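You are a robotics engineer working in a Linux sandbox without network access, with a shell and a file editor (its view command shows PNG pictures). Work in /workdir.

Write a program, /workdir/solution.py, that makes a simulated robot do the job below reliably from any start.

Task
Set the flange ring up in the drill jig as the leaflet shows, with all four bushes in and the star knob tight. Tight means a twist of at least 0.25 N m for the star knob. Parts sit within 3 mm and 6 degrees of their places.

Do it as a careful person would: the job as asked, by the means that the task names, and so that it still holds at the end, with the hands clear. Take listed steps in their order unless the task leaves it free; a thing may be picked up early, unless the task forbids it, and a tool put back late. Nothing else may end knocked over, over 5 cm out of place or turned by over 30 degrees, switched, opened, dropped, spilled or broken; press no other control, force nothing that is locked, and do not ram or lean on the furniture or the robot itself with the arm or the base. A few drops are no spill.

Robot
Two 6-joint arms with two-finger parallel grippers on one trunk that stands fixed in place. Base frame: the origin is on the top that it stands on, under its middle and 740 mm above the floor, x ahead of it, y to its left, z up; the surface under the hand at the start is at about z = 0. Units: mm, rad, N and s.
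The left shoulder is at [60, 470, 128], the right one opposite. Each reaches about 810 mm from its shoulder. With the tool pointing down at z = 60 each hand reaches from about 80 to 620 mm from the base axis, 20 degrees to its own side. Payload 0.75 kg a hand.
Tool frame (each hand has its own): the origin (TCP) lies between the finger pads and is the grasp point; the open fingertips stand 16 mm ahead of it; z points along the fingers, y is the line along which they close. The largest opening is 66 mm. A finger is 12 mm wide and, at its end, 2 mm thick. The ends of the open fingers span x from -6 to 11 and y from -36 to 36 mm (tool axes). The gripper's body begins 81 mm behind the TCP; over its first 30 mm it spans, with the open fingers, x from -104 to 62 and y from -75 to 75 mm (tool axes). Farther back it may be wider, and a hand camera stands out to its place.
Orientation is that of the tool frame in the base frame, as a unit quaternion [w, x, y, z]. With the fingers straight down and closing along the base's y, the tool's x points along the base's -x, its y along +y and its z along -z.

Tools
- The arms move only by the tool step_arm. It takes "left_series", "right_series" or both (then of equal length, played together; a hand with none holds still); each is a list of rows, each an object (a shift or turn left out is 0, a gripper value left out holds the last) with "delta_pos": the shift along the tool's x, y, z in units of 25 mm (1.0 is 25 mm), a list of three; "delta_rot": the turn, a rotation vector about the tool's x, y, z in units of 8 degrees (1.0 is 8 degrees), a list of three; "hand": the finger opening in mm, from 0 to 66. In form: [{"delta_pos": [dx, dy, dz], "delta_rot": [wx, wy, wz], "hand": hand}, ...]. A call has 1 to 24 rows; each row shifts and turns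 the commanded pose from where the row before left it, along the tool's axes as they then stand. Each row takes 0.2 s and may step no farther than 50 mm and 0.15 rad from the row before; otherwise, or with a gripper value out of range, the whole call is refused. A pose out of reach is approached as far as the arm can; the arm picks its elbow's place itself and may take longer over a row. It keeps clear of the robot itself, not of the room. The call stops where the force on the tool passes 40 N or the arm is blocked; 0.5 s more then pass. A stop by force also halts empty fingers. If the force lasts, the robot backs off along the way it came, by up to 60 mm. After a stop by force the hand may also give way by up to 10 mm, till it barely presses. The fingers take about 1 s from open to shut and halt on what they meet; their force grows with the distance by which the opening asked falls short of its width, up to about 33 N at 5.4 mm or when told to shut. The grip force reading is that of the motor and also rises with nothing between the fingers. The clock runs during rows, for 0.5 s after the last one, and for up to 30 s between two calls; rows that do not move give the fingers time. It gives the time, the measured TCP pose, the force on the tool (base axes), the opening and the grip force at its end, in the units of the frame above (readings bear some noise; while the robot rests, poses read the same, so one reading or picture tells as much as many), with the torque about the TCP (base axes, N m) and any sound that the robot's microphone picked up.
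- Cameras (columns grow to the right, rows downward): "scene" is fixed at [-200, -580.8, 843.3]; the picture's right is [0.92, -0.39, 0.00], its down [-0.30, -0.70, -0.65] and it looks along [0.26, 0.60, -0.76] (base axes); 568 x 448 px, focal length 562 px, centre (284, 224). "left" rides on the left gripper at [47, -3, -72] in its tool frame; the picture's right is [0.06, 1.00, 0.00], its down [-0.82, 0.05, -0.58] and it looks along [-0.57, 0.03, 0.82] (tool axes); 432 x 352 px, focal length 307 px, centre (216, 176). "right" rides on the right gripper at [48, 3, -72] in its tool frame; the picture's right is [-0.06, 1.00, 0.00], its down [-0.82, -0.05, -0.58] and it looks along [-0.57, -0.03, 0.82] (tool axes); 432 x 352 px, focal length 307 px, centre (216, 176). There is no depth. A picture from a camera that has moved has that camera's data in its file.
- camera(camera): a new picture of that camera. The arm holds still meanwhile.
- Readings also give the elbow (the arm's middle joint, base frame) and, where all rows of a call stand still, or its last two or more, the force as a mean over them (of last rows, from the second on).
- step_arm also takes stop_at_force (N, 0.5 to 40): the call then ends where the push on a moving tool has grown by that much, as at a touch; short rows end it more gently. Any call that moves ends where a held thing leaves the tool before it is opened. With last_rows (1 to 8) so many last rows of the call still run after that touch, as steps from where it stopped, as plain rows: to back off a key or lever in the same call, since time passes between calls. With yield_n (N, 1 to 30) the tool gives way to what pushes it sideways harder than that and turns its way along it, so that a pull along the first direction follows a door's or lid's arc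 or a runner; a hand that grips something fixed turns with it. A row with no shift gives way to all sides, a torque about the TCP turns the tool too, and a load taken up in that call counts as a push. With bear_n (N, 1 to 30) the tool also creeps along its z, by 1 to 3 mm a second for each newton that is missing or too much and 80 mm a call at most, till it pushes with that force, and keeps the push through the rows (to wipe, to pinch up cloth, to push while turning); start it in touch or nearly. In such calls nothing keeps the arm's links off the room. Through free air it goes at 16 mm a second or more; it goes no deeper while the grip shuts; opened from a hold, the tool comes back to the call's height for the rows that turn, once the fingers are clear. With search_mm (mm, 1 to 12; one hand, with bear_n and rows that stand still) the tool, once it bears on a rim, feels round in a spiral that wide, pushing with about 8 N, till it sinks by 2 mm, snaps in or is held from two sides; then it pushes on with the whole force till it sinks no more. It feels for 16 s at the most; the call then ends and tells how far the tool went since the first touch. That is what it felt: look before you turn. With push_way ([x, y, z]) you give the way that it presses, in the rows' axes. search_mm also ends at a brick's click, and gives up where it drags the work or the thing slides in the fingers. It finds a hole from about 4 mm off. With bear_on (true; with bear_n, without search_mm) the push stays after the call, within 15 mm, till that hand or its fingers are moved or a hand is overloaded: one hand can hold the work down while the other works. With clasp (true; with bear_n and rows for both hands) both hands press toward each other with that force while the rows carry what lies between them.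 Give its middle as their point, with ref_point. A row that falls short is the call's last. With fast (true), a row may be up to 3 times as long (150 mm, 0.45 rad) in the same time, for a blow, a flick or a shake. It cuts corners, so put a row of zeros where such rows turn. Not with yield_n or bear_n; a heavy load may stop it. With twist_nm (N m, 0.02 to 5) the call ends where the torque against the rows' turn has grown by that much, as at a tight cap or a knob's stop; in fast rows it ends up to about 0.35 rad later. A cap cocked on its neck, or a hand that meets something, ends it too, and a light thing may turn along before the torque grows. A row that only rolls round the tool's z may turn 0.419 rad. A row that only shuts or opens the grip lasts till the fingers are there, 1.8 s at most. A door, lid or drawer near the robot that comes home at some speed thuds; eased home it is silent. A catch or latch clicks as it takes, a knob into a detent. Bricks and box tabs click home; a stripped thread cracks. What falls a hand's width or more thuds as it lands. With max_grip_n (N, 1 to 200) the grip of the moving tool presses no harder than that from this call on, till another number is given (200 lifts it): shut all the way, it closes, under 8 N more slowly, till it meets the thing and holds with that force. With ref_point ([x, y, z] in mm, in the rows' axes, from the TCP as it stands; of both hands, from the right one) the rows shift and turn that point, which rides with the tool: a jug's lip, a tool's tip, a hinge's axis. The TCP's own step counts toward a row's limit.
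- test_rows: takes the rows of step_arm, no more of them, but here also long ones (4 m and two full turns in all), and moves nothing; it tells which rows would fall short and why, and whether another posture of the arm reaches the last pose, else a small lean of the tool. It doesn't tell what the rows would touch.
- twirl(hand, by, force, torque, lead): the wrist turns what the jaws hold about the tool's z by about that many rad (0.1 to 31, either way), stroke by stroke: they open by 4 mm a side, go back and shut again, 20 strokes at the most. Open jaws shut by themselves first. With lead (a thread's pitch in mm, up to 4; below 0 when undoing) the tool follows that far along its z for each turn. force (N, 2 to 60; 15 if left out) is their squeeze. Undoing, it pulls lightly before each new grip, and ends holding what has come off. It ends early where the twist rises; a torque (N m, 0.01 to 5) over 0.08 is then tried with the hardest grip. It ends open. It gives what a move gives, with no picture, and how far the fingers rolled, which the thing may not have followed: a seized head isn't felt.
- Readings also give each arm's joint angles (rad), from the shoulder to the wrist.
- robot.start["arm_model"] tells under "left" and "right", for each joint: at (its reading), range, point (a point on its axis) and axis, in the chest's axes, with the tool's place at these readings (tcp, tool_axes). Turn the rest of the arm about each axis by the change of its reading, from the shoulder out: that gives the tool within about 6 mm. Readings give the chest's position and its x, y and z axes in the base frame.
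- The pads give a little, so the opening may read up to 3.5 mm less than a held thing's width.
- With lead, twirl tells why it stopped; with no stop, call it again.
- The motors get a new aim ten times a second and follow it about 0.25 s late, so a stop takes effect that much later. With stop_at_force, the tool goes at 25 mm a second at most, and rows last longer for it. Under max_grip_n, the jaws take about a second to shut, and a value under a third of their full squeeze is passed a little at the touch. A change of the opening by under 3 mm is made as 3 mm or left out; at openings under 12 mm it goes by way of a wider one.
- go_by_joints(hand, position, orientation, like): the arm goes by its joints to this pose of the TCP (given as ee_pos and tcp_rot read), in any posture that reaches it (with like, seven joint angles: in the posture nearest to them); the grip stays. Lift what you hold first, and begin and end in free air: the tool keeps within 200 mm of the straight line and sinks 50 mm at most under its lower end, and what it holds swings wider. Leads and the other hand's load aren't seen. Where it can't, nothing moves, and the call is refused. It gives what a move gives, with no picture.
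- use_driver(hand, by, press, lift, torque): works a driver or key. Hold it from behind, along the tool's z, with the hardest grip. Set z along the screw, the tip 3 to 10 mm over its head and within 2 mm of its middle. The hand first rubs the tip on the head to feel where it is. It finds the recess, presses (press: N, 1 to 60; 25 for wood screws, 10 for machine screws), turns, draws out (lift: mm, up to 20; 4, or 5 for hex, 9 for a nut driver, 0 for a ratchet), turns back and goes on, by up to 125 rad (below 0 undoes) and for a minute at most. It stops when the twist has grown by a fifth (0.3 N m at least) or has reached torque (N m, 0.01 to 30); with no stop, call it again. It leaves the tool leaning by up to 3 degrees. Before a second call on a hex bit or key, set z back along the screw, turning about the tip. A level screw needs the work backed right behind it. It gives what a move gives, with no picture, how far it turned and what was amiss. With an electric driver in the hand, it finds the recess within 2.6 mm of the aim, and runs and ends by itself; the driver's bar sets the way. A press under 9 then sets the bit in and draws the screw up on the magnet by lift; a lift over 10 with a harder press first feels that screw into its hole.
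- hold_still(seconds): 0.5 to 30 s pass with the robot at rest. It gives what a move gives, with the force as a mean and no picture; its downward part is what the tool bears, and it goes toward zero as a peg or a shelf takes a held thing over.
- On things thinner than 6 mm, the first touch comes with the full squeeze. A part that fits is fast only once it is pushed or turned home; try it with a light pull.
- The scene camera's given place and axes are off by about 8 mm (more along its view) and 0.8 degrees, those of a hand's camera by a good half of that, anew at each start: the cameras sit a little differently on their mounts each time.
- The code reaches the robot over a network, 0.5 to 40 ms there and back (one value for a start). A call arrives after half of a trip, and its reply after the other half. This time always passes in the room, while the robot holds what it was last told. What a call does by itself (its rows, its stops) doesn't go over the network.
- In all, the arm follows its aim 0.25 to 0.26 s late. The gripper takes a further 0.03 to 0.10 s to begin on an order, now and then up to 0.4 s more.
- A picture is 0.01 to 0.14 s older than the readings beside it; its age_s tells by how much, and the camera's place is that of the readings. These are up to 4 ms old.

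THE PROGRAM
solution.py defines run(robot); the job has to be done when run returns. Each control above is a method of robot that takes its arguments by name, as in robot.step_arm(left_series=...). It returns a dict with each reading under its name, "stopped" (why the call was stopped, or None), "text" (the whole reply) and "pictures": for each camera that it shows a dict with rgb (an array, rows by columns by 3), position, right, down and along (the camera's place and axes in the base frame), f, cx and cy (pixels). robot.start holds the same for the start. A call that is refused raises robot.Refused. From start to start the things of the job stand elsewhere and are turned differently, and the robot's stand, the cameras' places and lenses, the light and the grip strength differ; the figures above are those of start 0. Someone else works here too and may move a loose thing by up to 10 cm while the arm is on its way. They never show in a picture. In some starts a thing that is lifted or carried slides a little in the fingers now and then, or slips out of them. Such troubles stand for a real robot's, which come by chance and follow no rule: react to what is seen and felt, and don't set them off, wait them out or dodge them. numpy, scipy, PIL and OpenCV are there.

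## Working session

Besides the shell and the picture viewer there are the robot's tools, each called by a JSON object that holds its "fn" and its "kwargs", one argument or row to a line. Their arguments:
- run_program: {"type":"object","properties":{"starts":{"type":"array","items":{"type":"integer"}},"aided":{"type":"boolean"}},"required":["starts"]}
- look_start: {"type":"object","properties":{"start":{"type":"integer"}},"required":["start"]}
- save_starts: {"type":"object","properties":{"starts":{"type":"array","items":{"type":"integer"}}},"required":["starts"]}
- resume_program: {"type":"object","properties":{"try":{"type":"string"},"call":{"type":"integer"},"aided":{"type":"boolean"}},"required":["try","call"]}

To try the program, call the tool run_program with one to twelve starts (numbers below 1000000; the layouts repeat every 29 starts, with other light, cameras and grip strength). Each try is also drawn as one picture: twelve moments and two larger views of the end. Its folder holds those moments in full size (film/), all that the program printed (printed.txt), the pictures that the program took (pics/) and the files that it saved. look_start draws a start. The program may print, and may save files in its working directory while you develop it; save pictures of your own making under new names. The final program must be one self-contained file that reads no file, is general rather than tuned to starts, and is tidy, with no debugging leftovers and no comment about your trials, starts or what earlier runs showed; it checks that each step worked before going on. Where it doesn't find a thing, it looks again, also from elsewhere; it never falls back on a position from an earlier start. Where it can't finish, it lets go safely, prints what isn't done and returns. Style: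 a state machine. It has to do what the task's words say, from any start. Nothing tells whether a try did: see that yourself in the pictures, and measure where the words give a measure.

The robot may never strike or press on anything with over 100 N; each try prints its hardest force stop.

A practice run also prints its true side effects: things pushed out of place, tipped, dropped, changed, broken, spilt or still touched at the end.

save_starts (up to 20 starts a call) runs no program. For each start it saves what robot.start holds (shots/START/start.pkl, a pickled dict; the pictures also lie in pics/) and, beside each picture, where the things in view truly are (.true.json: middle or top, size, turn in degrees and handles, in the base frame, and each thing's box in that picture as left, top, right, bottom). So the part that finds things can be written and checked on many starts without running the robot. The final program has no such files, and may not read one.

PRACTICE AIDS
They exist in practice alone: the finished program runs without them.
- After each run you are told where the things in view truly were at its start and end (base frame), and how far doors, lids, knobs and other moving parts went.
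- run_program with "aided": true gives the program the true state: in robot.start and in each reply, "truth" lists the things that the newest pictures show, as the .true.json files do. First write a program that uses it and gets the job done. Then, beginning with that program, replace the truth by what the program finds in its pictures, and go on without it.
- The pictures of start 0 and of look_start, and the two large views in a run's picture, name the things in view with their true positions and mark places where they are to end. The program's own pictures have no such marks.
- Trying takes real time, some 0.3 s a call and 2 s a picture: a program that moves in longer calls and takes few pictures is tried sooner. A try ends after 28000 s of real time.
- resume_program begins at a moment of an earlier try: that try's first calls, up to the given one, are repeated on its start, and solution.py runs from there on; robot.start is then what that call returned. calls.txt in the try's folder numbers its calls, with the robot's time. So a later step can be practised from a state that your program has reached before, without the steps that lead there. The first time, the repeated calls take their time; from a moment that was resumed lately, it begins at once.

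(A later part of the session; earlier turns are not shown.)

```bash
cd /workdir; cat src/2_vision.py
```

```text
# ---------------------------------------------------------------- pictures

def soft_step(value, middle, width):
    return np.clip((value - middle) / width + 0.5, 0, 1)


class View:
    """One picture, with what is needed to read edges and colours from it."""

    def __init__(self, picture, rig, gap):
        self.rgb = np.asarray(picture["rgb"], np.float32)
        self.focal = picture["f"]
        self.centre = np.array([picture["cx"], picture["cy"]]) - 0.5
        self.rig, self.gap = rig, gap
        self.camera = rig.camera(rig.errors)
        self.usable = np.zeros(self.rgb.shape[:2], np.uint8)
        self.usable[3:-3, 3:-3] = 1

    def project(self, points):
        """Pixels of points given in the camera's frame."""
        return points[..., :2] / np.maximum(points[..., 2:], 5) * self.focal + self.centre

    def index(self, pixels):
        rows, columns = self.usable.shape
        return (np.clip(np.rint(pixels[..., 1]), 0, rows - 1).astype(int),
                np.clip(np.rint(pixels[..., 0]), 0, columns - 1).astype(int))

    def shows(self, points):
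        return self.usable[self.index(self.project(points))] > 0

    def mask_fingers(self, grip_in_camera):
        for side in (-1, 1):
            corners = finger_corners(self.gap, side)
            corners = np.r_[corners, corners[[-1, 0]] + (0, 80 * side, 0)]
            pixels = self.project(transform(grip_in_camera, corners))
            pixels[0] += 2 * (pixels[0] - pixels[1])
            pixels[-1, 1] = pixels[0, 1]
            outline = [np.rint(pixels).astype(np.int32)]
            cv2.fillPoly(self.usable, outline, 0)
            cv2.polylines(self.usable, outline, True, 0, 7)

    @cached_property
    def tint(self):
        """Log of red to green, of blue to green and of brightness, less those of the bench."""
        logs = np.log(cv2.GaussianBlur(self.rgb, (0, 0), 0.7) + 8)
        tint = np.dstack([logs[..., 0] - logs[..., 1], logs[..., 2] - logs[..., 1], logs.mean(2)])
        lit = tint[(tint[..., 2] > 3.7) & (tint[..., 1] < 0.25) & (self.usable > 0)]
        if len(lit) > 500:
            greenest = np.median(lit[lit[:, 0] < np.percentile(lit[:, 0], 6) + 0.12], axis=0)
            if self.rig.bench_tint is None or greenest[0] < self.rig.bench_tint[0] + 0.08:
                self.rig.bench_tint = greenest
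        return tint if self.rig.bench_tint is None else tint - self.rig.bench_tint

    def likeness(self, material, index):
        """How well the pixels' colours suit a material, from 0 to 1."""
        if material == "finger":
            return soft_step(self.rgb[index].mean(-1), 55, -40)
        red, blue, light = np.moveaxis(self.tint[index], -1, 0)
        if material == "bench":
            return soft_step(red, 0.14, -0.08) * soft_step(abs(blue), 0.17, -0.08)
        if material == "red":
            return soft_step(red + blue, 0.65, 0.3)
        if material == "brass":
            return soft_step(blue, -0.22, -0.16) * soft_step(red + blue, 0.6, -0.3)
        if material == "dark":
            return soft_step(light, -0.2, -0.5)
        grey = soft_step(red, 0.15, 0.08) * soft_step(red, 0.6, -0.15) * soft_step(blue, -0.27, 0.1)
        if material == "wood":
            return grey * soft_step(light, 0, 0.3) * np.maximum(soft_step(blue, -0.03, -0.06),
                                                                soft_step(light, 0.5, 0.2))
        if material == "black":
            return grey * soft_step(light, -0.1, -0.4)
        if material == "iron":
            return grey * soft_step(blue, 0.02, 0.05) * soft_step(light, -0.7, 0.3)
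        return grey * soft_step(blue, -0.06, 0.06) * soft_step(light, -0.45, 0.3)

    def colour_scores(self, shape, poses, unseen=0.4):
        """For each pose in the camera's frame, how well each colour patch is met."""
        scores = []
        for material, points in shape.patches:
            seen = np.einsum("kij,nj->kni", poses[:, :3, :3], points) + poses[:, None, :3, 3]
            index = self.index(self.project(seen))
            scores.append(np.where(self.usable[index], self.likeness(material, index), unseen).mean(1))
        return np.array(scores).T

    def blobs(self, material, radius, count):
        """Rays toward the patches of a material, about so many pixels in radius, that stand out most."""
        def blurred(picture, share):
            return cv2.GaussianBlur(picture.astype(np.float32), (0, 0), share * radius)

        tint = self.tint * self.usable[..., None]
        scores = blurred(self.likeness(material, ...) * self.usable, 0.5)
        scores *= np.sqrt(np.linalg.norm((blurred(tint, 0.5) - blurred(tint, 1.5)) * (2, 2, 1), axis=2))
        while count and scores.max() > 0.1:
            pixel = cv2.minMaxLoc(scores)[3]
            cv2.circle(scores, pixel, int(1.6 * radius), 0, -1)
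            count -= 1
            yield self.camera[:3, :3] @ np.r_[(pixel - self.centre) / self.focal, 1]

    @cached_property
    def edge_maps(self):
        """For eight directions, whether an edge with that normal lies close to a pixel."""
        smooth = cv2.GaussianBlur(self.rgb, (0, 0), 1.0)
        across, down = cv2.Sobel(smooth, -1, 1, 0) / 8, cv2.Sobel(smooth, -1, 0, 1) / 8
        cosine, sine = (across ** 2 - down ** 2).sum(2), 2 * (across * down).sum(2)
        power = np.hypot(cosine, sine) + 1e-6
        strength = soft_step(np.sqrt(power) / (1.5 + 0.02 * smooth.mean(2)), 1.3, 1.6)
        maps = []
        for angle in np.arange(8) * np.pi / 4:
            aligned = soft_step((cosine * np.cos(angle) + sine * np.sin(angle)) / power, 0.7, 0.4)
            near = cv2.GaussianBlur(cv2.dilate(strength * aligned, np.ones((3, 3))), (0, 0), 1.0)
            maps.append(np.where(self.usable, near, 0.3))
        return np.array(maps, np.float32)

    def trace(self, pixels, normals, reach):
        """Edges along each normal: their offsets in pixels and strengths from 0 to 1."""
        offsets = np.arange(-reach - 2, reach + 2.25, 0.5)
        profile = 0
        for shift in (-1, 0, 1):
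            beside = pixels + shift * normals[:, ::-1] * (1, -1)
            grid = (beside[:, None] + offsets[:, None] * normals[:, None]).astype(np.float32)
            profile = profile + cv2.remap(self.rgb, grid, None, cv2.INTER_CUBIC,
                                          borderMode=cv2.BORDER_REPLICATE) / 3
        slope = 2 * np.linalg.norm(gaussian_filter1d(profile, 1.2, axis=1, order=1), axis=2)
        before, middle, after = slope[:, 3:-5], slope[:, 4:-4], slope[:, 5:-3]
        bend = np.minimum(before - 2 * middle + after, -1e-6)
        places = offsets[4:-4] + 0.5 * np.clip(0.5 * (before - after) / bend, -1, 1)
        contrast = np.maximum(middle / (1.5 + 0.02 * profile[:, 4:-4].mean(2)) - 0.5, 0)
        is_peak = (middle >= before) & (middle > after)
        standing_out = middle / (cv2.dilate(middle, np.ones((1, 13))) + 1e-6)
        return places, is_peak * contrast / (contrast + 1) * soft_step(standing_out, 0.3, 0.4)


def stated_camera_pose(picture):
    axes = np.c_[picture["right"], picture["down"], picture["along"]]
    return make_pose(picture["position"], Rotation.from_matrix(axes).as_matrix())


class Match:
    """Fit of a shape's edges to a picture, from a guessed pose in the camera's frame."""

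    EDGE_NOISE = 0.7      # pixels, for each 4 pixels of edge

    def __init__(self, view, shape, guess, covariance, blockers, reaches=(7, 4, 2)):
        self.view, self.shape, self.guess, self.blockers = view, shape, guess, blockers
        self.root = np.linalg.cholesky(covariance + np.diag(spread(0.02, 0.02, 0.01, 0.01) ** 2))
        self.shift = np.zeros(6)      # twist from the guess, in standard deviations
        self.information, self.pull = np.zeros((6, 6)), np.zeros(6)
        self.support = self.share = self.quality = 0.0
        if self.sample():
            self.search_picture()
        for reach in reaches:
            if not self.sample():
                self.support = self.quality = 0.0
                break
            self.refine(reach)
        self.colours = view.colour_scores(shape, self.pose[None], unseen=0.6)[0]

    @property
    def pose(self):
        return self.guess @ from_twist(self.root @ self.shift)

    @property
    def convincing(self):
        return self.support > 0.55 and self.share > 0.15 and self.colours[0] > 1.1 - self.support

    @property
    def merit(self):
        """How well edges and colour agree, for a fit whose place was not known before."""
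        return self.quality * min(self.share + 0.4, 1) * min(self.colours[0] / 2 + 0.7, 1)

    def sample(self):
        """Pick the edge points in sight; note how they move with the pose."""
        pose, view = self.pose, self.view
        eye = inverse(pose)[:3, 3]
        edges = self.shape.edges_from(eye)
        edges = edges[~self.shape.hides(edges[:, :3], eye, -0.4)]
        sure_count = edges[:, 6].sum()
        edges = edges[view.shows(transform(pose, edges[:, :3]))]
        for shape, other in self.blockers:
            back = inverse(other)
            edges = edges[~shape.hides(transform(back @ pose, edges[:, :3]), back[:3, 3], 0.8)]
        self.share = edges[:, 6].sum() / max(sure_count, 1)
        if edges[:, 6].sum() < 10:
            return False
        points = transform(pose, edges[:, :3])
        self.pixels = view.project(points)
        steps = view.project(transform(pose, edges[:, :3] + edges[:, 3:6])) - self.pixels
        lengths = np.linalg.norm(steps, axis=1) + 1e-9
        self.normals = steps[:, ::-1] * (1, -1) / lengths[:, None]
        self.weights, self.sure = np.minimum(lengths / 4, 1), edges[:, 6]
        moves = [np.broadcast_to(axis, points.shape) for axis in np.eye(3)]
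        moves += [np.cross(axis, edges[:, :3]) for axis in np.eye(3)]
        moves = np.einsum("ij,knj->nik", pose[:3, :3], np.array(moves))
        depth = points[:, 2, None, None]
        self.flow = view.focal / depth * (moves[:, :2] - points[:, :2, None] / depth * moves[:, 2:])
        self.slopes = np.einsum("ni,nik->nk", self.normals, self.flow)
        return True

    def trial_shifts(self, step, reach, most):
        """Grid of pose changes, `step` pixels apart, along the directions that show most."""
        scaled = self.slopes @ self.root * np.sqrt(2 * self.weights / self.weights.sum())[:, None]
        _, gains, directions = np.linalg.svd(scaled, full_matrices=False)
        spans = np.minimum(3 * gains, reach)
        while np.prod(2 * (spans // step) + 1) > most:
            step *= 1.1
        axes = [np.arange(-(span // step), span // step + 1) * step / max(gain, 1e-6)
                for span, gain in zip(spans, gains)]
        return np.stack(np.meshgrid(*axes), -1).reshape(-1, 6) @ directions, step

    def search_picture(self):
        """Where the guess may be many pixels off, try out poses from coarse to fine."""
        reach = 150
        while reach > 4:
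            shifts, step = self.trial_shifts(3, reach, 9000)
            if len(shifts) < 20:
                return
            some = slice(None, None, len(self.pixels) // 110 + 1)
            twists = (shifts @ self.root.T).astype(np.float32)
            pixels = self.pixels[some] + np.einsum("nik,hk->hni", self.flow[some], twists, optimize=True)
            facing = np.rint(np.arctan2(*self.normals[some].T[::-1]) * 8 / np.pi).astype(int) % 8
            weights = self.weights[some] * (0.5 + self.sure[some])
            scores = self.view.edge_maps[(facing, *self.view.index(pixels))] @ weights / weights.sum()
            scores -= 0.008 * ((self.shift + shifts) ** 2).sum(1)
            best = np.argsort(-scores)[:150]
            pose = self.pose
            poses = np.array([pose @ from_twist(twist) for twist in twists[best]])
            colours = self.view.colour_scores(self.shape, poses).mean(1)
            self.shift = self.shift + shifts[best[np.argmax(scores[best] + 0.5 * colours)]]
            reach = 1.5 * step if step > 3.5 and self.sample() else 0

    def refine(self, reach):
        places, strengths = self.view.trace(self.pixels, self.normals, reach)
        slopes, rows = self.slopes @ self.root, np.arange(len(places))
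        change = np.zeros(6)
        if reach > 2:
            grid = np.arange(-reach, reach + 0.1, 0.25)
            rewards = (strengths[..., None] * np.exp(-(places[..., None] - grid) ** 2 / (0.3 * reach))).max(1)
            shifts, _ = self.trial_shifts(reach / 6, reach * 0.6, 3000)
            cells = np.clip(np.rint((shifts @ slopes.T + reach) * 4), 0, len(grid) - 1).astype(int)
            scores = rewards[rows, cells] @ self.weights / self.weights.sum()
            change = shifts[np.argmax(scores - 0.004 * ((self.shift + shifts) ** 2).sum(1))]
        for width in (1.5, 1.0, 0.7, 0.6):
            misses = places - (slopes @ change)[:, None]
            fitness = strengths / (1 + (misses / (1.5 * width)) ** 2) ** 2
            nearest = fitness.argmax(1)
            weights = self.weights * fitness[rows, nearest] / self.EDGE_NOISE ** 2
            found = places[rows, nearest]
            change = np.linalg.solve(slopes.T * weights @ slopes + np.eye(6),
                                     slopes.T @ (weights * found) - self.shift)
        self.shift = self.shift + change
        misses = found - slopes @ change
        self.information = self.slopes.T * weights @ self.slopes
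        self.pull = self.slopes.T @ (weights * misses)
        met = (abs(misses) < 1.2) & (strengths[rows, nearest] > 0.25)
        self.support = np.average(met, weights=self.weights * self.sure)
        self.quality = np.average(fitness[rows, nearest], weights=self.weights * (0.5 + self.sure))


def candidates(view, camera, shape, count=3):
    """Level poses on the bench at which the picture has the shape's colours."""
    step = np.clip(shape.radius / 7, 3, 8)
    grid = np.mgrid[WORK_X[0]:WORK_X[1]:step, WORK_Y[0]:WORK_Y[1]:step, 0:1].reshape(3, -1).T
    to_camera = inverse(camera)
    material, points = shape.patches[0]
    probes = ring_points(np.hypot(*points[:, :2].T).min(), points[0, 2], 6)
    index = view.index(view.project(transform(to_camera, grid[:, None] + probes)))
    grid = grid[(view.likeness(material, index) * view.usable[index]).mean(1) > 0.3]
    if not len(grid):
        return []
    yaws = np.arange(0, shape.period, 9 * DEG) if shape.period > 2 else [0.0]
    scores = []
    for yaw in yaws:
        poses = np.tile(to_camera @ level_pose(yaw=yaw), (len(grid), 1, 1))
        poses[:, :3, 3] = transform(to_camera, grid)
        colours = view.colour_scores(shape, poses)
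        scores.append(colours.prod(1) ** (1 / colours.shape[1]))
    scores, found = np.array(scores), []
    while len(found) < count and scores.max() > 0.5:
        turn, place = np.unravel_index(scores.argmax(), scores.shape)
        found.append(level_pose(*grid[place], yaws[turn]))
        scores[:, np.linalg.norm(grid - grid[place], axis=1) < 20] = 0
    return found
```

```bash
cd /workdir; cat src/3_belief.py
```

```text
# ---------------------------------------------------------------- arm geometry

WORK_X, WORK_Y = (-130, 450), (-520, 520)      # the part of the bench that the hands can serve
UPPER_ARM, UPPER_ARM_LEAN = np.hypot(300, 59.55), np.arctan2(59.55, 300)
FOREARM, HAND_LENGTH = 300.0, 199.7
LONGEST_REACH = UPPER_ARM + FOREARM - 8
FINGERTIPS = make_pose((2.8, 0, 17))           # the grip frame, in the tool frame
POINTING_DOWN = make_pose(rotation=np.diag([-1.0, 1, -1]))


def tool_pose(shoulder, joints):
    waist = rot_z(joints[0])
    elbow = shoulder + waist @ rot_y(joints[1] + UPPER_ARM_LEAN)[:, 2] * UPPER_ARM
    forearm = waist @ rot_y(joints[1] + joints[2] - np.pi / 2)
    hand = forearm @ rot_x(joints[3]) @ rot_y(joints[4]) @ rot_x(joints[5])
    return make_pose(elbow + forearm[:, 0] * FOREARM + hand[:, 0] * HAND_LENGTH, hand @ rot_y(np.pi / 2))


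def joint_angles(shoulder, tool):
    """Joints for a tool pose; one that is too far off is drawn in at the same height."""
    wrist = tool[:3, 3] - tool[:3, 2] * HAND_LENGTH - shoulder
    out = min(np.hypot(*wrist[:2]), np.sqrt(max(LONGEST_REACH ** 2 - wrist[2] ** 2, 1)))
    span = np.clip(np.hypot(out, wrist[2]), 50, LONGEST_REACH)
    waist = np.arctan2(wrist[1], wrist[0])
    lift = np.arctan2(out, wrist[2]) - np.arccos((UPPER_ARM ** 2 + span ** 2 - FOREARM ** 2) / (2 * UPPER_ARM * span))
    bend = np.arccos((span ** 2 - UPPER_ARM ** 2 - FOREARM ** 2) / (2 * UPPER_ARM * FOREARM))
    hand = (rot_z(waist) @ rot_y(lift + bend - np.pi / 2)).T @ tool[:3, :3] @ rot_y(-np.pi / 2)
    return np.array([waist, lift - UPPER_ARM_LEAN, bend + UPPER_ARM_LEAN, np.arctan2(hand[1, 0], -hand[2, 0]),
                     np.arccos(np.clip(hand[0, 0], -1, 1)), np.arctan2(hand[0, 1], hand[0, 2])])


def read_tool(reply, side):
    w, x, y, z = reply[side + "_tcp_rot"]
    return make_pose(reply[side + "_ee_pos"], Rotation.from_quat([x, y, z, w]).as_matrix())


# ---------------------------------------------------------------- what is known

class HandRig:
    """An arm with its camera, and the errors that lie between its readings and the truth."""

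    MOUNT, JOINTS, FOOT, SAG, LOCAL = slice(0, 6), slice(6, 12), slice(12, 18), slice(18, 20), slice(20, 26)
    prior = np.r_[spread(4, 5, 0.35, 0.35), np.array([1.3, 0.8, 0.8, 3.5, 1.5, 2.5]) * DEG,
                  spread(3, 3, 0.5, 0.1), 0.4 * DEG, 0.6 * DEG, spread(0.5, 0.5, 0.12, 0.12)]

    def __init__(self, side, start):
        self.name = side
        self.errors = np.zeros(len(self.prior))
        self.bench_tint = None
        self.shoulder = np.add(start["arm_model"][side]["point"][1], np.round(start["chest position"]))
        tool = read_tool(start, side)
        self.joints = joint_angles(self.shoulder, tool)
        self.stated_mount = inverse(tool) @ stated_camera_pose(start["pictures"][side])

    def correct(self, change):
        self.errors = self.errors + change

    def grip(self, errors, joints=None):
        """True pose of the fingertips for the joints' readings."""
        joints = self.joints if joints is None else joints
        forearm_out = np.sin(joints[1] + joints[2])
        true = joints + errors[self.JOINTS]
        true[1:3] += errors[self.SAG] * (2 * np.sin(joints[1] + UPPER_ARM_LEAN) + forearm_out - 1.5, forearm_out)
        foot = make_pose(self.shoulder) @ from_twist(errors[self.FOOT])
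        return foot @ tool_pose(np.zeros(3), true) @ FINGERTIPS @ from_twist(errors[self.LOCAL])

    def mount(self, errors):
        """True pose of the camera in the grip frame."""
        return inverse(FINGERTIPS) @ self.stated_mount @ from_twist(errors[self.MOUNT])

    def camera(self, errors):
        return self.grip(errors) @ self.mount(errors)

    def joints_for(self, grip):
        """The readings at which the fingertips truly have this pose."""
        tool = grip @ inverse(FINGERTIPS)
        for _ in range(4):
            joints = joint_angles(self.shoulder, tool)
            tool = grip @ inverse(self.grip(self.errors, joints)) @ tool_pose(self.shoulder, joints)
        return joint_angles(self.shoulder, tool)


class Body:
    """A thing in the room. Its pose is given in its parent: a body, a hand, or None for the bench."""

    prior = np.zeros(6)

    def __init__(self, name, shape):
        self.name, self.shape = name, shape
        self.parent = self.local = None

    def correct(self, change):
        if self.local is not None:
            self.local = self.local @ from_twist(change)

    @property
    def known(self):
        return self.local is not None and (not isinstance(self.parent, Body) or self.parent.known)

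    @property
    def pose(self):
        if isinstance(self.parent, HandRig):
            return self.parent.grip(self.parent.errors) @ self.local
        return self.local if self.parent is None else self.parent.pose @ self.local


def pose_slopes(function, errors):
    """A pose that depends on the errors, and its twist for a change of each of them."""
    pose = function(errors)
    changes = inverse(pose) @ np.array([function(errors + step) for step in np.eye(len(errors)) * 1e-6]) / 1e-6
    return pose, changes[:, [0, 1, 2, 2, 0, 1], [3, 3, 3, 1, 2, 0]].T


class Belief:
    """Kalman filter over the rigs' errors and the bodies' poses."""

    def __init__(self, rigs, bodies):
        self.bodies = bodies
        members = [*rigs, *bodies]
        ends = np.cumsum([len(member.prior) for member in members])
        self.span = {member: slice(end - len(member.prior), end) for member, end in zip(members, ends)}
        self.covariance = np.diag(np.concatenate([member.prior for member in members]) ** 2)

    def fade(self, span, keep, deviations):
        self.covariance[span] *= keep
        self.covariance[:, span] *= keep
        self.covariance[span, span] += np.diag(deviations ** 2)

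    def place(self, body, parent, local, deviations):
        body.parent, body.local = parent, local
        self.fade(self.span[body], 0, deviations)

    def loosen(self, body, deviations):
        self.fade(self.span[body], 1, deviations)

    def move_arm(self, rig, joints, jolt=0.0):
        """Take new readings; the error that is peculiar to a posture fades with the way gone."""
        way = np.abs(joints - rig.joints) @ (400, 400, 400, 200, 200, 30) + jolt
        keep = np.exp(-way / 200)
        rig.joints = joints
        rig.errors[rig.LOCAL] *= keep
        end = self.span[rig].stop
        self.fade(slice(end - 6, end), keep, rig.prior[rig.LOCAL] * np.sqrt(1 - keep ** 2))

    def in_camera(self, rig, body):
        """The body's pose in the camera's frame, and its twist for a change of the state."""
        slopes = np.zeros((6, len(self.covariance)))
        pose, link = np.eye(4), body
        while isinstance(link, Body):
            if link in self.span:
                slopes[:, self.span[link]] = adjoint(inverse(pose))
            pose, link = link.local @ pose, link.parent
        if link is not None and link is not rig:
            pose = link.grip(link.errors) @ pose
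        camera, camera_slopes = pose_slopes(rig.mount if link is rig else rig.camera, rig.errors)
        pose = inverse(camera) @ pose
        slopes[:, self.span[rig]] = -adjoint(inverse(pose)) @ camera_slopes
        return pose, slopes

    def others(self, body):
        return [other for other in self.bodies if other.known and other is not body]

    def blockers(self, view, body, pose):
        """The shapes that may hide a body at this pose, with their poses in the camera's frame."""
        to_camera = inverse(view.rig.camera(view.rig.errors))
        return [(other.shape, to_camera @ other.pose) for other in self.others(body)
                if np.linalg.norm((other.pose - pose)[:2, 3]) < 200]

    def room_at(self, points, body):
        """How far points lie from the bodies other than this one."""
        return np.min([other.shape.distance(transform(inverse(other.pose), points))
                       for other in self.others(body)], axis=0, initial=np.inf)

    def match(self, view, body, slack=None):
        """Fit a body to a picture; `slack` is added to what is believed about its place."""
        pose, slopes = self.in_camera(view.rig, body)
        covariance = slopes @ self.covariance @ slopes.T
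        if slack is not None:
            covariance = covariance + np.diag(slack ** 2)
        return Match(view, body.shape, pose, covariance, self.blockers(view, body, body.pose))

    def absorb(self, body, match):
        """Correct everything by one fit."""
        total = np.zeros(len(self.covariance))
        for _ in range(3):
            pose, slopes = self.in_camera(match.view.rig, body)
            linked = self.covariance @ slopes.T
            gain = linked @ np.linalg.inv(np.eye(6) + match.information @ slopes @ linked)
            miss = to_twist(inverse(pose) @ match.pose) + slopes @ total
            change = gain @ (match.information @ miss + match.pull) - total
            total += change
            for member, span in self.span.items():
                member.correct(change[span])
        self.covariance -= gain @ match.information @ linked.T
        self.covariance = (self.covariance + self.covariance.T) / 2

    def track(self, view, body, slack=None):
        """Correct by a body that shows where it is believed to be, or has shifted within the slack."""
        match = self.match(view, body)
        shifted = match if slack is None else self.match(view, body, slack)
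        if shifted.convincing and shifted.quality > match.quality * match.convincing + 0.04:
            self.loosen(body, slack)
            match = shifted
        if match.convincing:
            self.absorb(body, match)
        return match.convincing

    def detect(self, view, body):
        """Seek a body anywhere on the bench in this picture; tell whether it was found."""
        shape, before = body.shape, (body.parent, body.local, self.covariance.copy())
        deviations = spread(4, 0.05, 0.05, 8 if shape.period else 0)
        turns = {2 * np.pi: (0, np.pi), 2 * np.pi / 5: (0, 24 * DEG, 48 * DEG)}.get(shape.period, (0,))
        middle = make_pose(shape.patches[0][1].mean(0) * (1, 1, 0))
        fits = []
        for pose, turn in itertools.product(candidates(view, view.rig.camera(view.rig.errors), shape), turns):
            self.place(body, None, pose @ middle @ level_pose(yaw=turn) @ inverse(middle), deviations)
            guess, slopes = self.in_camera(view.rig, body)
            doubt = np.sqrt(np.diag(slopes @ self.covariance @ slopes.T))
            doubt[[0, 1, 5]] = deviations[[0, 1, 5]] + np.r_[doubt[2], doubt[2], 0] * 0.5
            match = Match(view, shape, guess, np.diag(doubt ** 2), self.blockers(view, body, pose))
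            colours = view.colour_scores(shape, match.pose[None], unseen=0.3)
            if match.support > 0.7 and match.share > 0.55 and colours.min() > 0.35:
                fits.append((match.support + match.colours.mean(), body.local, match))
        if not fits:
            body.parent, body.local, self.covariance = before
            return False
        _, pose, match = max(fits, key=lambda fit: fit[0])
        self.place(body, None, pose, spread(60, 0.05, 0.05, 30 if shape.period else 0))
        self.absorb(body, match)
        return True

    def sightings(self, view, body):
        """Poses, however tilted and on whatever they rest, at which the picture seems to show a body."""
        shape, eye, to_camera = body.shape, view.camera[:3, 3], inverse(view.camera)
        attitudes = [rot_z(heading) @ rot_y(tilt) for tilt in shape.tilts
                     for heading in np.arange(0, 360, 30 if shape.period > 2 or np.sin(tilt) > 0.1 else 360) * DEG]
        covariance = np.diag(spread(2 + shape.radius / 4, 2 + shape.radius / 4, 9, 12 * bool(shape.period)) ** 2)
        alike = [other for other in self.others(body) if other.shape.material == shape.material]
        fits = []
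        for ray in view.blobs(shape.material, view.focal * shape.radius / eye[2], int(70 / shape.radius) + 1):
            points = eye + ray * (np.arange(110, 0, -2)[:, None] - eye[2]) / ray[2]
            middle = points[np.argmax(np.minimum(self.room_at(points, body), points[:, 2]) < shape.height / 2)]
            if shape.radius < 10 and any(other.shape.distance(transform(inverse(other.pose), points)).min() < 1
                                         for other in alike):
                continue
            blockers = self.blockers(view, body, make_pose(middle))
            guesses = [to_camera @ make_pose(middle, attitude) @ level_pose(z=-shape.height / 3) for attitude in attitudes]
            rough = sorted((Match(view, shape, guess, covariance, [], reaches=(2,)) for guess in guesses),
                           key=lambda match: -match.merit)
            fits.append(max((Match(view, shape, match.pose, covariance / 4, blockers) for match in rough[:5]),
                            key=lambda match: match.merit))
        return [view.camera @ match.pose for match in sorted(fits, key=lambda match: -match.merit) if match.merit > 0.4]
```

```bash
cd /workdir; cat src/4_arm.py
```

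```text
# ---------------------------------------------------------------- moving

OPEN = 66.0
UNFIT = 100.0                 # the awkwardness of a hand pose that won't do
FIRM_PUSH = 7.0
WRIST_HEIGHT = HAND_LENGTH + FINGERTIPS[2, 3]
FREE_STRIP = (-90, 350)       # beyond these x the leaflet's stand may rise from the bench
PEDESTALS = [(0, 0, 30, 1000), (0, 0, 45, 90), (60, 470, 62, 170), (60, -470, 62, 170),
             (60, 470, 117, 60), (60, -470, 117, 60)]      # x, y, radius, top


class Stopped(Exception):
    """A move ended before its last row."""


def hand_pose(x, y, z, yaw):
    return level_pose(x, y, z, yaw) @ POINTING_DOWN


@cache
def hand_points(gap):
    """Points on the fingers, rail, camera, bracket and wrist, in the grip frame."""
    def sheet(x_range, y_range, height, spacing):
        xs, ys = (np.linspace(low, high, int((high - low) / spacing) + 2) for low, high in (x_range, y_range))
        return [(x, side * y, -height) for x in xs for y in ys for side in (-1, 1)]

    points = []
    for height in (0, 5, 11, 18, 26, 34, 43, 54, 68):
        x_range = (-4.8 - 0.43 * height, 4.8 + 0.21 * height if height < 50 else 35)
        points += sheet(x_range, (gap / 2 + 0.06 * height, gap / 2 + min(2.7 + 0.5 * height, 30)), height, 9)
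    points += sheet((-32, 24), (0, 78), 86, 12) + sheet((34, 60), (0, 12), 84, 12)
    points += sheet((-112, -62), (8, 24), 108, 17) + sheet((-128, -110), (8, 24), 135, 25)
    for height in (120, 150, 185, 220, 250):
        points += sheet((-38, 35), (12, 35), height, 40)
    return np.array(points)


def room_clearance(points):
    """How far points stay from the robot's own trunk and pedestals."""
    return min(np.maximum(np.hypot(points[:, 0] - x, points[:, 1] - y) - radius, points[:, 2] - top).min()
               for x, y, radius, top in PEDESTALS)


def eased(count):
    """Shares of a way that is gone in so many rows, starting and ending gently."""
    return (1 - np.cos(np.arange(1, count + 1) * np.pi / count)) / 2


def straight(start, end, step):
    """Poses along a straight way, at most `step` apart."""
    twist = to_twist(inverse(start) @ end)
    count = np.ceil(np.pi / 2 * max(np.linalg.norm(twist[:3]) / step, np.linalg.norm(twist[3:]) / 0.13, 1))
    return [start @ from_twist(share * twist) for share in eased(int(count))]


def as_row(twist):
    return {"delta_pos": (twist[:3] / 25).tolist(), "delta_rot": (twist[3:] / (8 * DEG)).tolist()}


class Arm:
    """Takes the fingertips to true poses, leading each soft joint by its sag and friction."""

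    LEVERS = np.array([450, 450, 400, 200, 200, 60])      # rough travel of the fingertips per radian
    STIFFNESS = np.array([43, 265, 227, 10.4, 37, 10.4]) * 1000
    HAND_MOMENT = np.array([0, 0, 115, 0])                # the hand's weight times its lever from the wrist

    def __init__(self, robot, rig, belief):
        self.robot, self.rig, self.belief, self.side = robot, rig, belief, rig.name
        self.reply = robot.start
        self.aim = read_tool(robot.start, self.side)      # the commanded tool pose
        self.aim_is_sure = False
        self.load = np.zeros(4)                           # a carried weight's moment in the tool frame, and itself
        self.more_sag = np.zeros(6)
        self.shunned = []                                 # hand poses at which something went wrong

    @property
    def grip(self):
        return self.rig.grip(self.rig.errors)

    @property
    def gap(self):
        return self.reply[self.side + "_finger_gap"]

    @property
    def push(self):
        """Force with which the hand presses down."""
        return self.reply[self.side + "_wrist_force"][2] + self.load[3]

    @property
    def twist(self):
        """Torque against a clockwise turn, in N m."""
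        return self.reply[self.side + "_torque"][2]

    # ------------------------------------------------------------ planning

    def outward(self, x, y):
        """Heading of the line that leads from the shoulder to a place."""
        return np.arctan2(y - self.rig.shoulder[1], x - self.rig.shoulder[0])

    def roll_for(self, grip):
        return wrap(yaw_of(grip) - self.outward(*grip[:2, 3]))

    def awkwardness(self, grip, gap, obstacles):
        """A cost for putting the hand there, among shapes with their poses."""
        wrist = transform(grip, (0, 0, -WRIST_HEIGHT))
        tilt = tilt_of(grip @ POINTING_DOWN)
        if (tilt > 1 or abs(self.roll_for(grip)) > 2.75 or np.linalg.norm(wrist - self.rig.shoulder) > LONGEST_REACH
                or np.hypot(*np.linspace(self.rig.shoulder, wrist, 20)[:, :2].T).min() < 70):
            return UNFIT
        joints = self.rig.joints_for(grip)
        bend = joints[2] - UPPER_ARM_LEAN
        if not 0.34 < bend < 2.8 or abs(joints[3]) > 1.6 or not 0.35 < joints[4] < 2.1 or abs(joints[5]) > 2.85:
            return UNFIT
        points = transform(grip, hand_points(gap))
        doubt = -0.04 * hand_points(gap)[:, 2]
        sight = transform(grip, np.linspace((15, 0, -30), (50, 0, -95), 8))
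        gaps, blind = [room_clearance(points), (points[:, 2] - doubt).min()], 0
        for shape, pose in obstacles:
            if np.linalg.norm((pose - grip)[:2, 3]) < shape.radius + 90 + 200 * tilt:
                gaps.append((shape.distance(transform(inverse(pose), points)) - doubt).min())
                blind += max(18 - shape.distance(transform(inverse(pose), sight)).min(), 0)
        if min(gaps) < 0:
            return UNFIT
        beyond = abs(points[:, 0] - np.clip(points[:, 0], *FREE_STRIP)) - 0.4 * points[:, 2]
        tried = sum(abs(transform(pose, hand_points(gap)) - points).max() < 40 for pose in self.shunned)
        return (12 * np.exp(-np.array(gaps) / 4).sum() + 0.4 * blind + 0.3 * max(beyond.max(), 0) + 6 * tried
                + abs(joints[5]) + abs(joints[3]) + 12 * max(0.65 - bend, 0) + 14 * tilt)

    def arc(self, start, end, step):
        """Poses on a way round the front of the trunk."""
        ends = np.array([(np.hypot(*pose[:2, 3]), np.arctan2(pose[1, 3], pose[0, 3]), pose[2, 3], self.roll_for(pose))
                         for pose in (start, end)])
        room = min(15, *(room_clearance(transform(pose, hand_points(OPEN))) for pose in (start, end))) - 2
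        out, around, up, roll = ends[1] - ends[0]
        length = np.linalg.norm([out, around * ends[:, 0].mean(), up])
        poses = []
        for share in eased(int(np.ceil(np.pi / 2 * max(length / step, abs(roll) / 0.14, 1)))):
            radius, bearing, z, roll = ends[0] + share * (ends[1] - ends[0])
            for radius in radius + np.arange(0, 150, 3):
                x, y = radius * np.cos(bearing), radius * np.sin(bearing)
                pose = hand_pose(x, y, z, roll + self.outward(x, y))
                if room_clearance(transform(pose, hand_points(OPEN))) >= room:
                    break
            poses.append(pose)
        return poses

    def route(self, goal, height, step=45):
        """Poses up to the height, across with the hand pointing down, and down to the goal."""
        start, end = (raised(pose, max(height - pose[2, 3], 0)) for pose in (self.grip, goal))
        first, last = (hand_pose(*pose[:3, 3], yaw_of(pose)) for pose in (start, end))
        return (straight(self.grip, start, 30) + straight(start, first, 30) + self.arc(first, last, step)
                + straight(last, end, 30) + straight(end, goal, 25))

    def softness(self, joints):
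        """How far each joint sags, and how far friction keeps it behind its command."""
        strain = 0.75 * np.sin(joints[1] + UPPER_ARM_LEAN) + 0.5 * np.sin(joints[1] + joints[2])
        nudges = np.r_[np.zeros((1, 6)), np.eye(6) * 1e-4]
        energy = np.array([tool_pose(np.zeros(3), joints + nudge)[2] for nudge in nudges]) @ (self.HAND_MOMENT + self.load)
        sag = np.array([0, 0.5 + 25.5 * strain, 4.3, 0, 0, 0]) / 1000 + (energy[0] - energy[1:]) / 1e-4 / self.STIFFNESS
        return sag + self.more_sag, np.array([4, 8.3 + 13.1 * strain, 7.5, 3.5, 4.5, 4]) / 1000

    def aims_for(self, grips):
        """The commands that lead through these poses, and which way each joint is led at the end."""
        before, aims = self.rig.joints, []
        sag, friction = self.softness(before)
        ways = np.clip((joint_angles(self.rig.shoulder, self.aim) + sag - before) / friction, -1, 1)
        for grip in grips:
            joints = self.rig.joints_for(grip)
            ways = np.clip(ways + (joints - before) * self.LEVERS / 0.2, -1, 1)
            sag, friction = self.softness(joints)
            aims.append(tool_pose(self.rig.shoulder, joints - sag + ways * friction))
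            before = joints
        return aims, ways

    def can_reach(self, goal, height, opening):
        """Ask the robot whether it would let the hand go there."""
        grips = self.route(goal, height)
        aims, _ = self.aims_for(grips[::-(len(grips) // 20 + 1)][::-1])
        rows = [as_row(to_twist(inverse(before) @ aim)) | {"hand": float(opening)}
                for before, aim in zip([self.aim, *aims], aims)]
        return "fall short" not in self.robot.test_rows(**{self.side + "_series": rows})["text"]

    # ------------------------------------------------------------ acting

    def take_reply(self, reply):
        self.reply = reply
        self.belief.move_arm(self.rig, joint_angles(self.rig.shoulder, read_tool(reply, self.side)))

    def resting_aim(self):
        return tool_pose(self.rig.shoulder, self.rig.joints - self.softness(self.rig.joints)[0])

    def regain_aim(self):
        """Rows count from the commanded pose, and only an absolute move tells what that is."""
        x, y, z, w = Rotation.from_matrix(self.aim[:3, :3]).as_quat()
        self.take_reply(self.robot.go_by_joints(
            hand=self.side, position=self.aim[:3, 3].tolist(), orientation=[w, x, y, z],
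            like=list(self.reply[self.side + "_joint angles"])))
        self.aim_is_sure = True

    def play(self, aims, opening=None, **options):
        """Command these tool poses one after the other."""
        rows, start = [], self.aim
        for aim in aims:
            twist = to_twist(inverse(start) @ aim)
            pieces = int(max(np.linalg.norm(twist[:3]) / 49, np.linalg.norm(twist[3:]) / 0.147)) + 1
            for left in range(pieces, 0, -1):
                twist = to_twist(inverse(start) @ aim) / left
                start = start @ from_twist(twist)
                rows.append((as_row(twist), start))
        if opening is not None:
            rows[max(len(rows) - 6, 0)][0]["hand"] = float(opening)
        for first in range(0, len(rows), 24):
            series, poses = zip(*rows[first:first + 24])
            self.take_reply(self.robot.step_arm(**{self.side + "_series": list(series)}, **options))
            self.aim = poses[-1]
            if self.reply["stopped"] or "out of reach" in self.reply["text"]:
                self.aim, self.aim_is_sure = self.resting_aim(), False
                raise Stopped(self.reply["stopped"] or "a pose was out of reach")

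    def follow(self, grips, opening=None, free=True):
        """Go through these poses; in free air, learn from where the joints end."""
        before = self.rig.joints
        aims, ways = self.aims_for(grips)
        wanted = self.rig.joints_for(grips[-1])
        self.play(aims + aims[-1:], opening)
        if free:
            led = (abs(ways) > 0.9) & (abs(wanted - before) * self.LEVERS > 0.4)
            self.more_sag += 0.4 * led * np.clip(self.rig.joints - wanted, -0.015, 0.015)

    def slide_to(self, grip, step=15, **options):
        self.follow(straight(self.grip, grip, step), **options)

    def lower(self, goal, step):
        """Go down to a pose, pressing on a little if need be; tell how far the hand stays above it."""
        for further in (0, 3, 6):
            self.slide_to(raised(goal, -further), step, free=False)
            short = self.grip[2, 3] - goal[2, 3]
            if short < 2 or self.push > FIRM_PUSH:
                break
        return short

    def trim(self, goal, tolerance):
        """Take out a small sideways miss with the wrist, which moves more finely than the arm."""
        for _ in range(2):
            grip = self.grip
            miss = goal[:2, 3] - grip[:2, 3]
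            if np.linalg.norm(miss) < tolerance:
                return
            wrist = make_pose(transform(grip, (0, 0, -WRIST_HEIGHT)))
            swing = np.cross(grip[:3, 2], np.r_[miss, -miss @ grip[:2, 2] / grip[2, 2]]) / WRIST_HEIGHT
            self.slide_to(wrist @ from_twist(np.r_[0, 0, 0, swing]) @ inverse(wrist) @ grip)

    def travel(self, goal, height, opening=None, step=45):
        if not self.aim_is_sure:
            self.slide_to(raised(self.grip, max(height - self.grip[2, 3], 0)), free=False)
            self.regain_aim()
        self.follow(self.route(goal, height, step), opening)

    def roll(self, angle, **options):
        """Turn the last joint alone, clockwise."""
        self.play([self.aim @ level_pose(yaw=angle / 2), self.aim @ level_pose(yaw=angle)], **options)

    def unload(self):
        """Stop bearing a weight and stop pressing, so that the hand stays put when it opens."""
        self.load = np.zeros(4)
        self.play([self.resting_aim()])

    def set_fingers(self, opening, **options):
        self.play([self.aim] * 3, opening, **options)

    def look(self):
        picture = self.robot.camera(camera=self.side)["pictures"][self.side]
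        view = View(picture, self.rig, self.gap)
        view.mask_fingers(inverse(self.rig.mount(self.rig.errors)))
        return view
```

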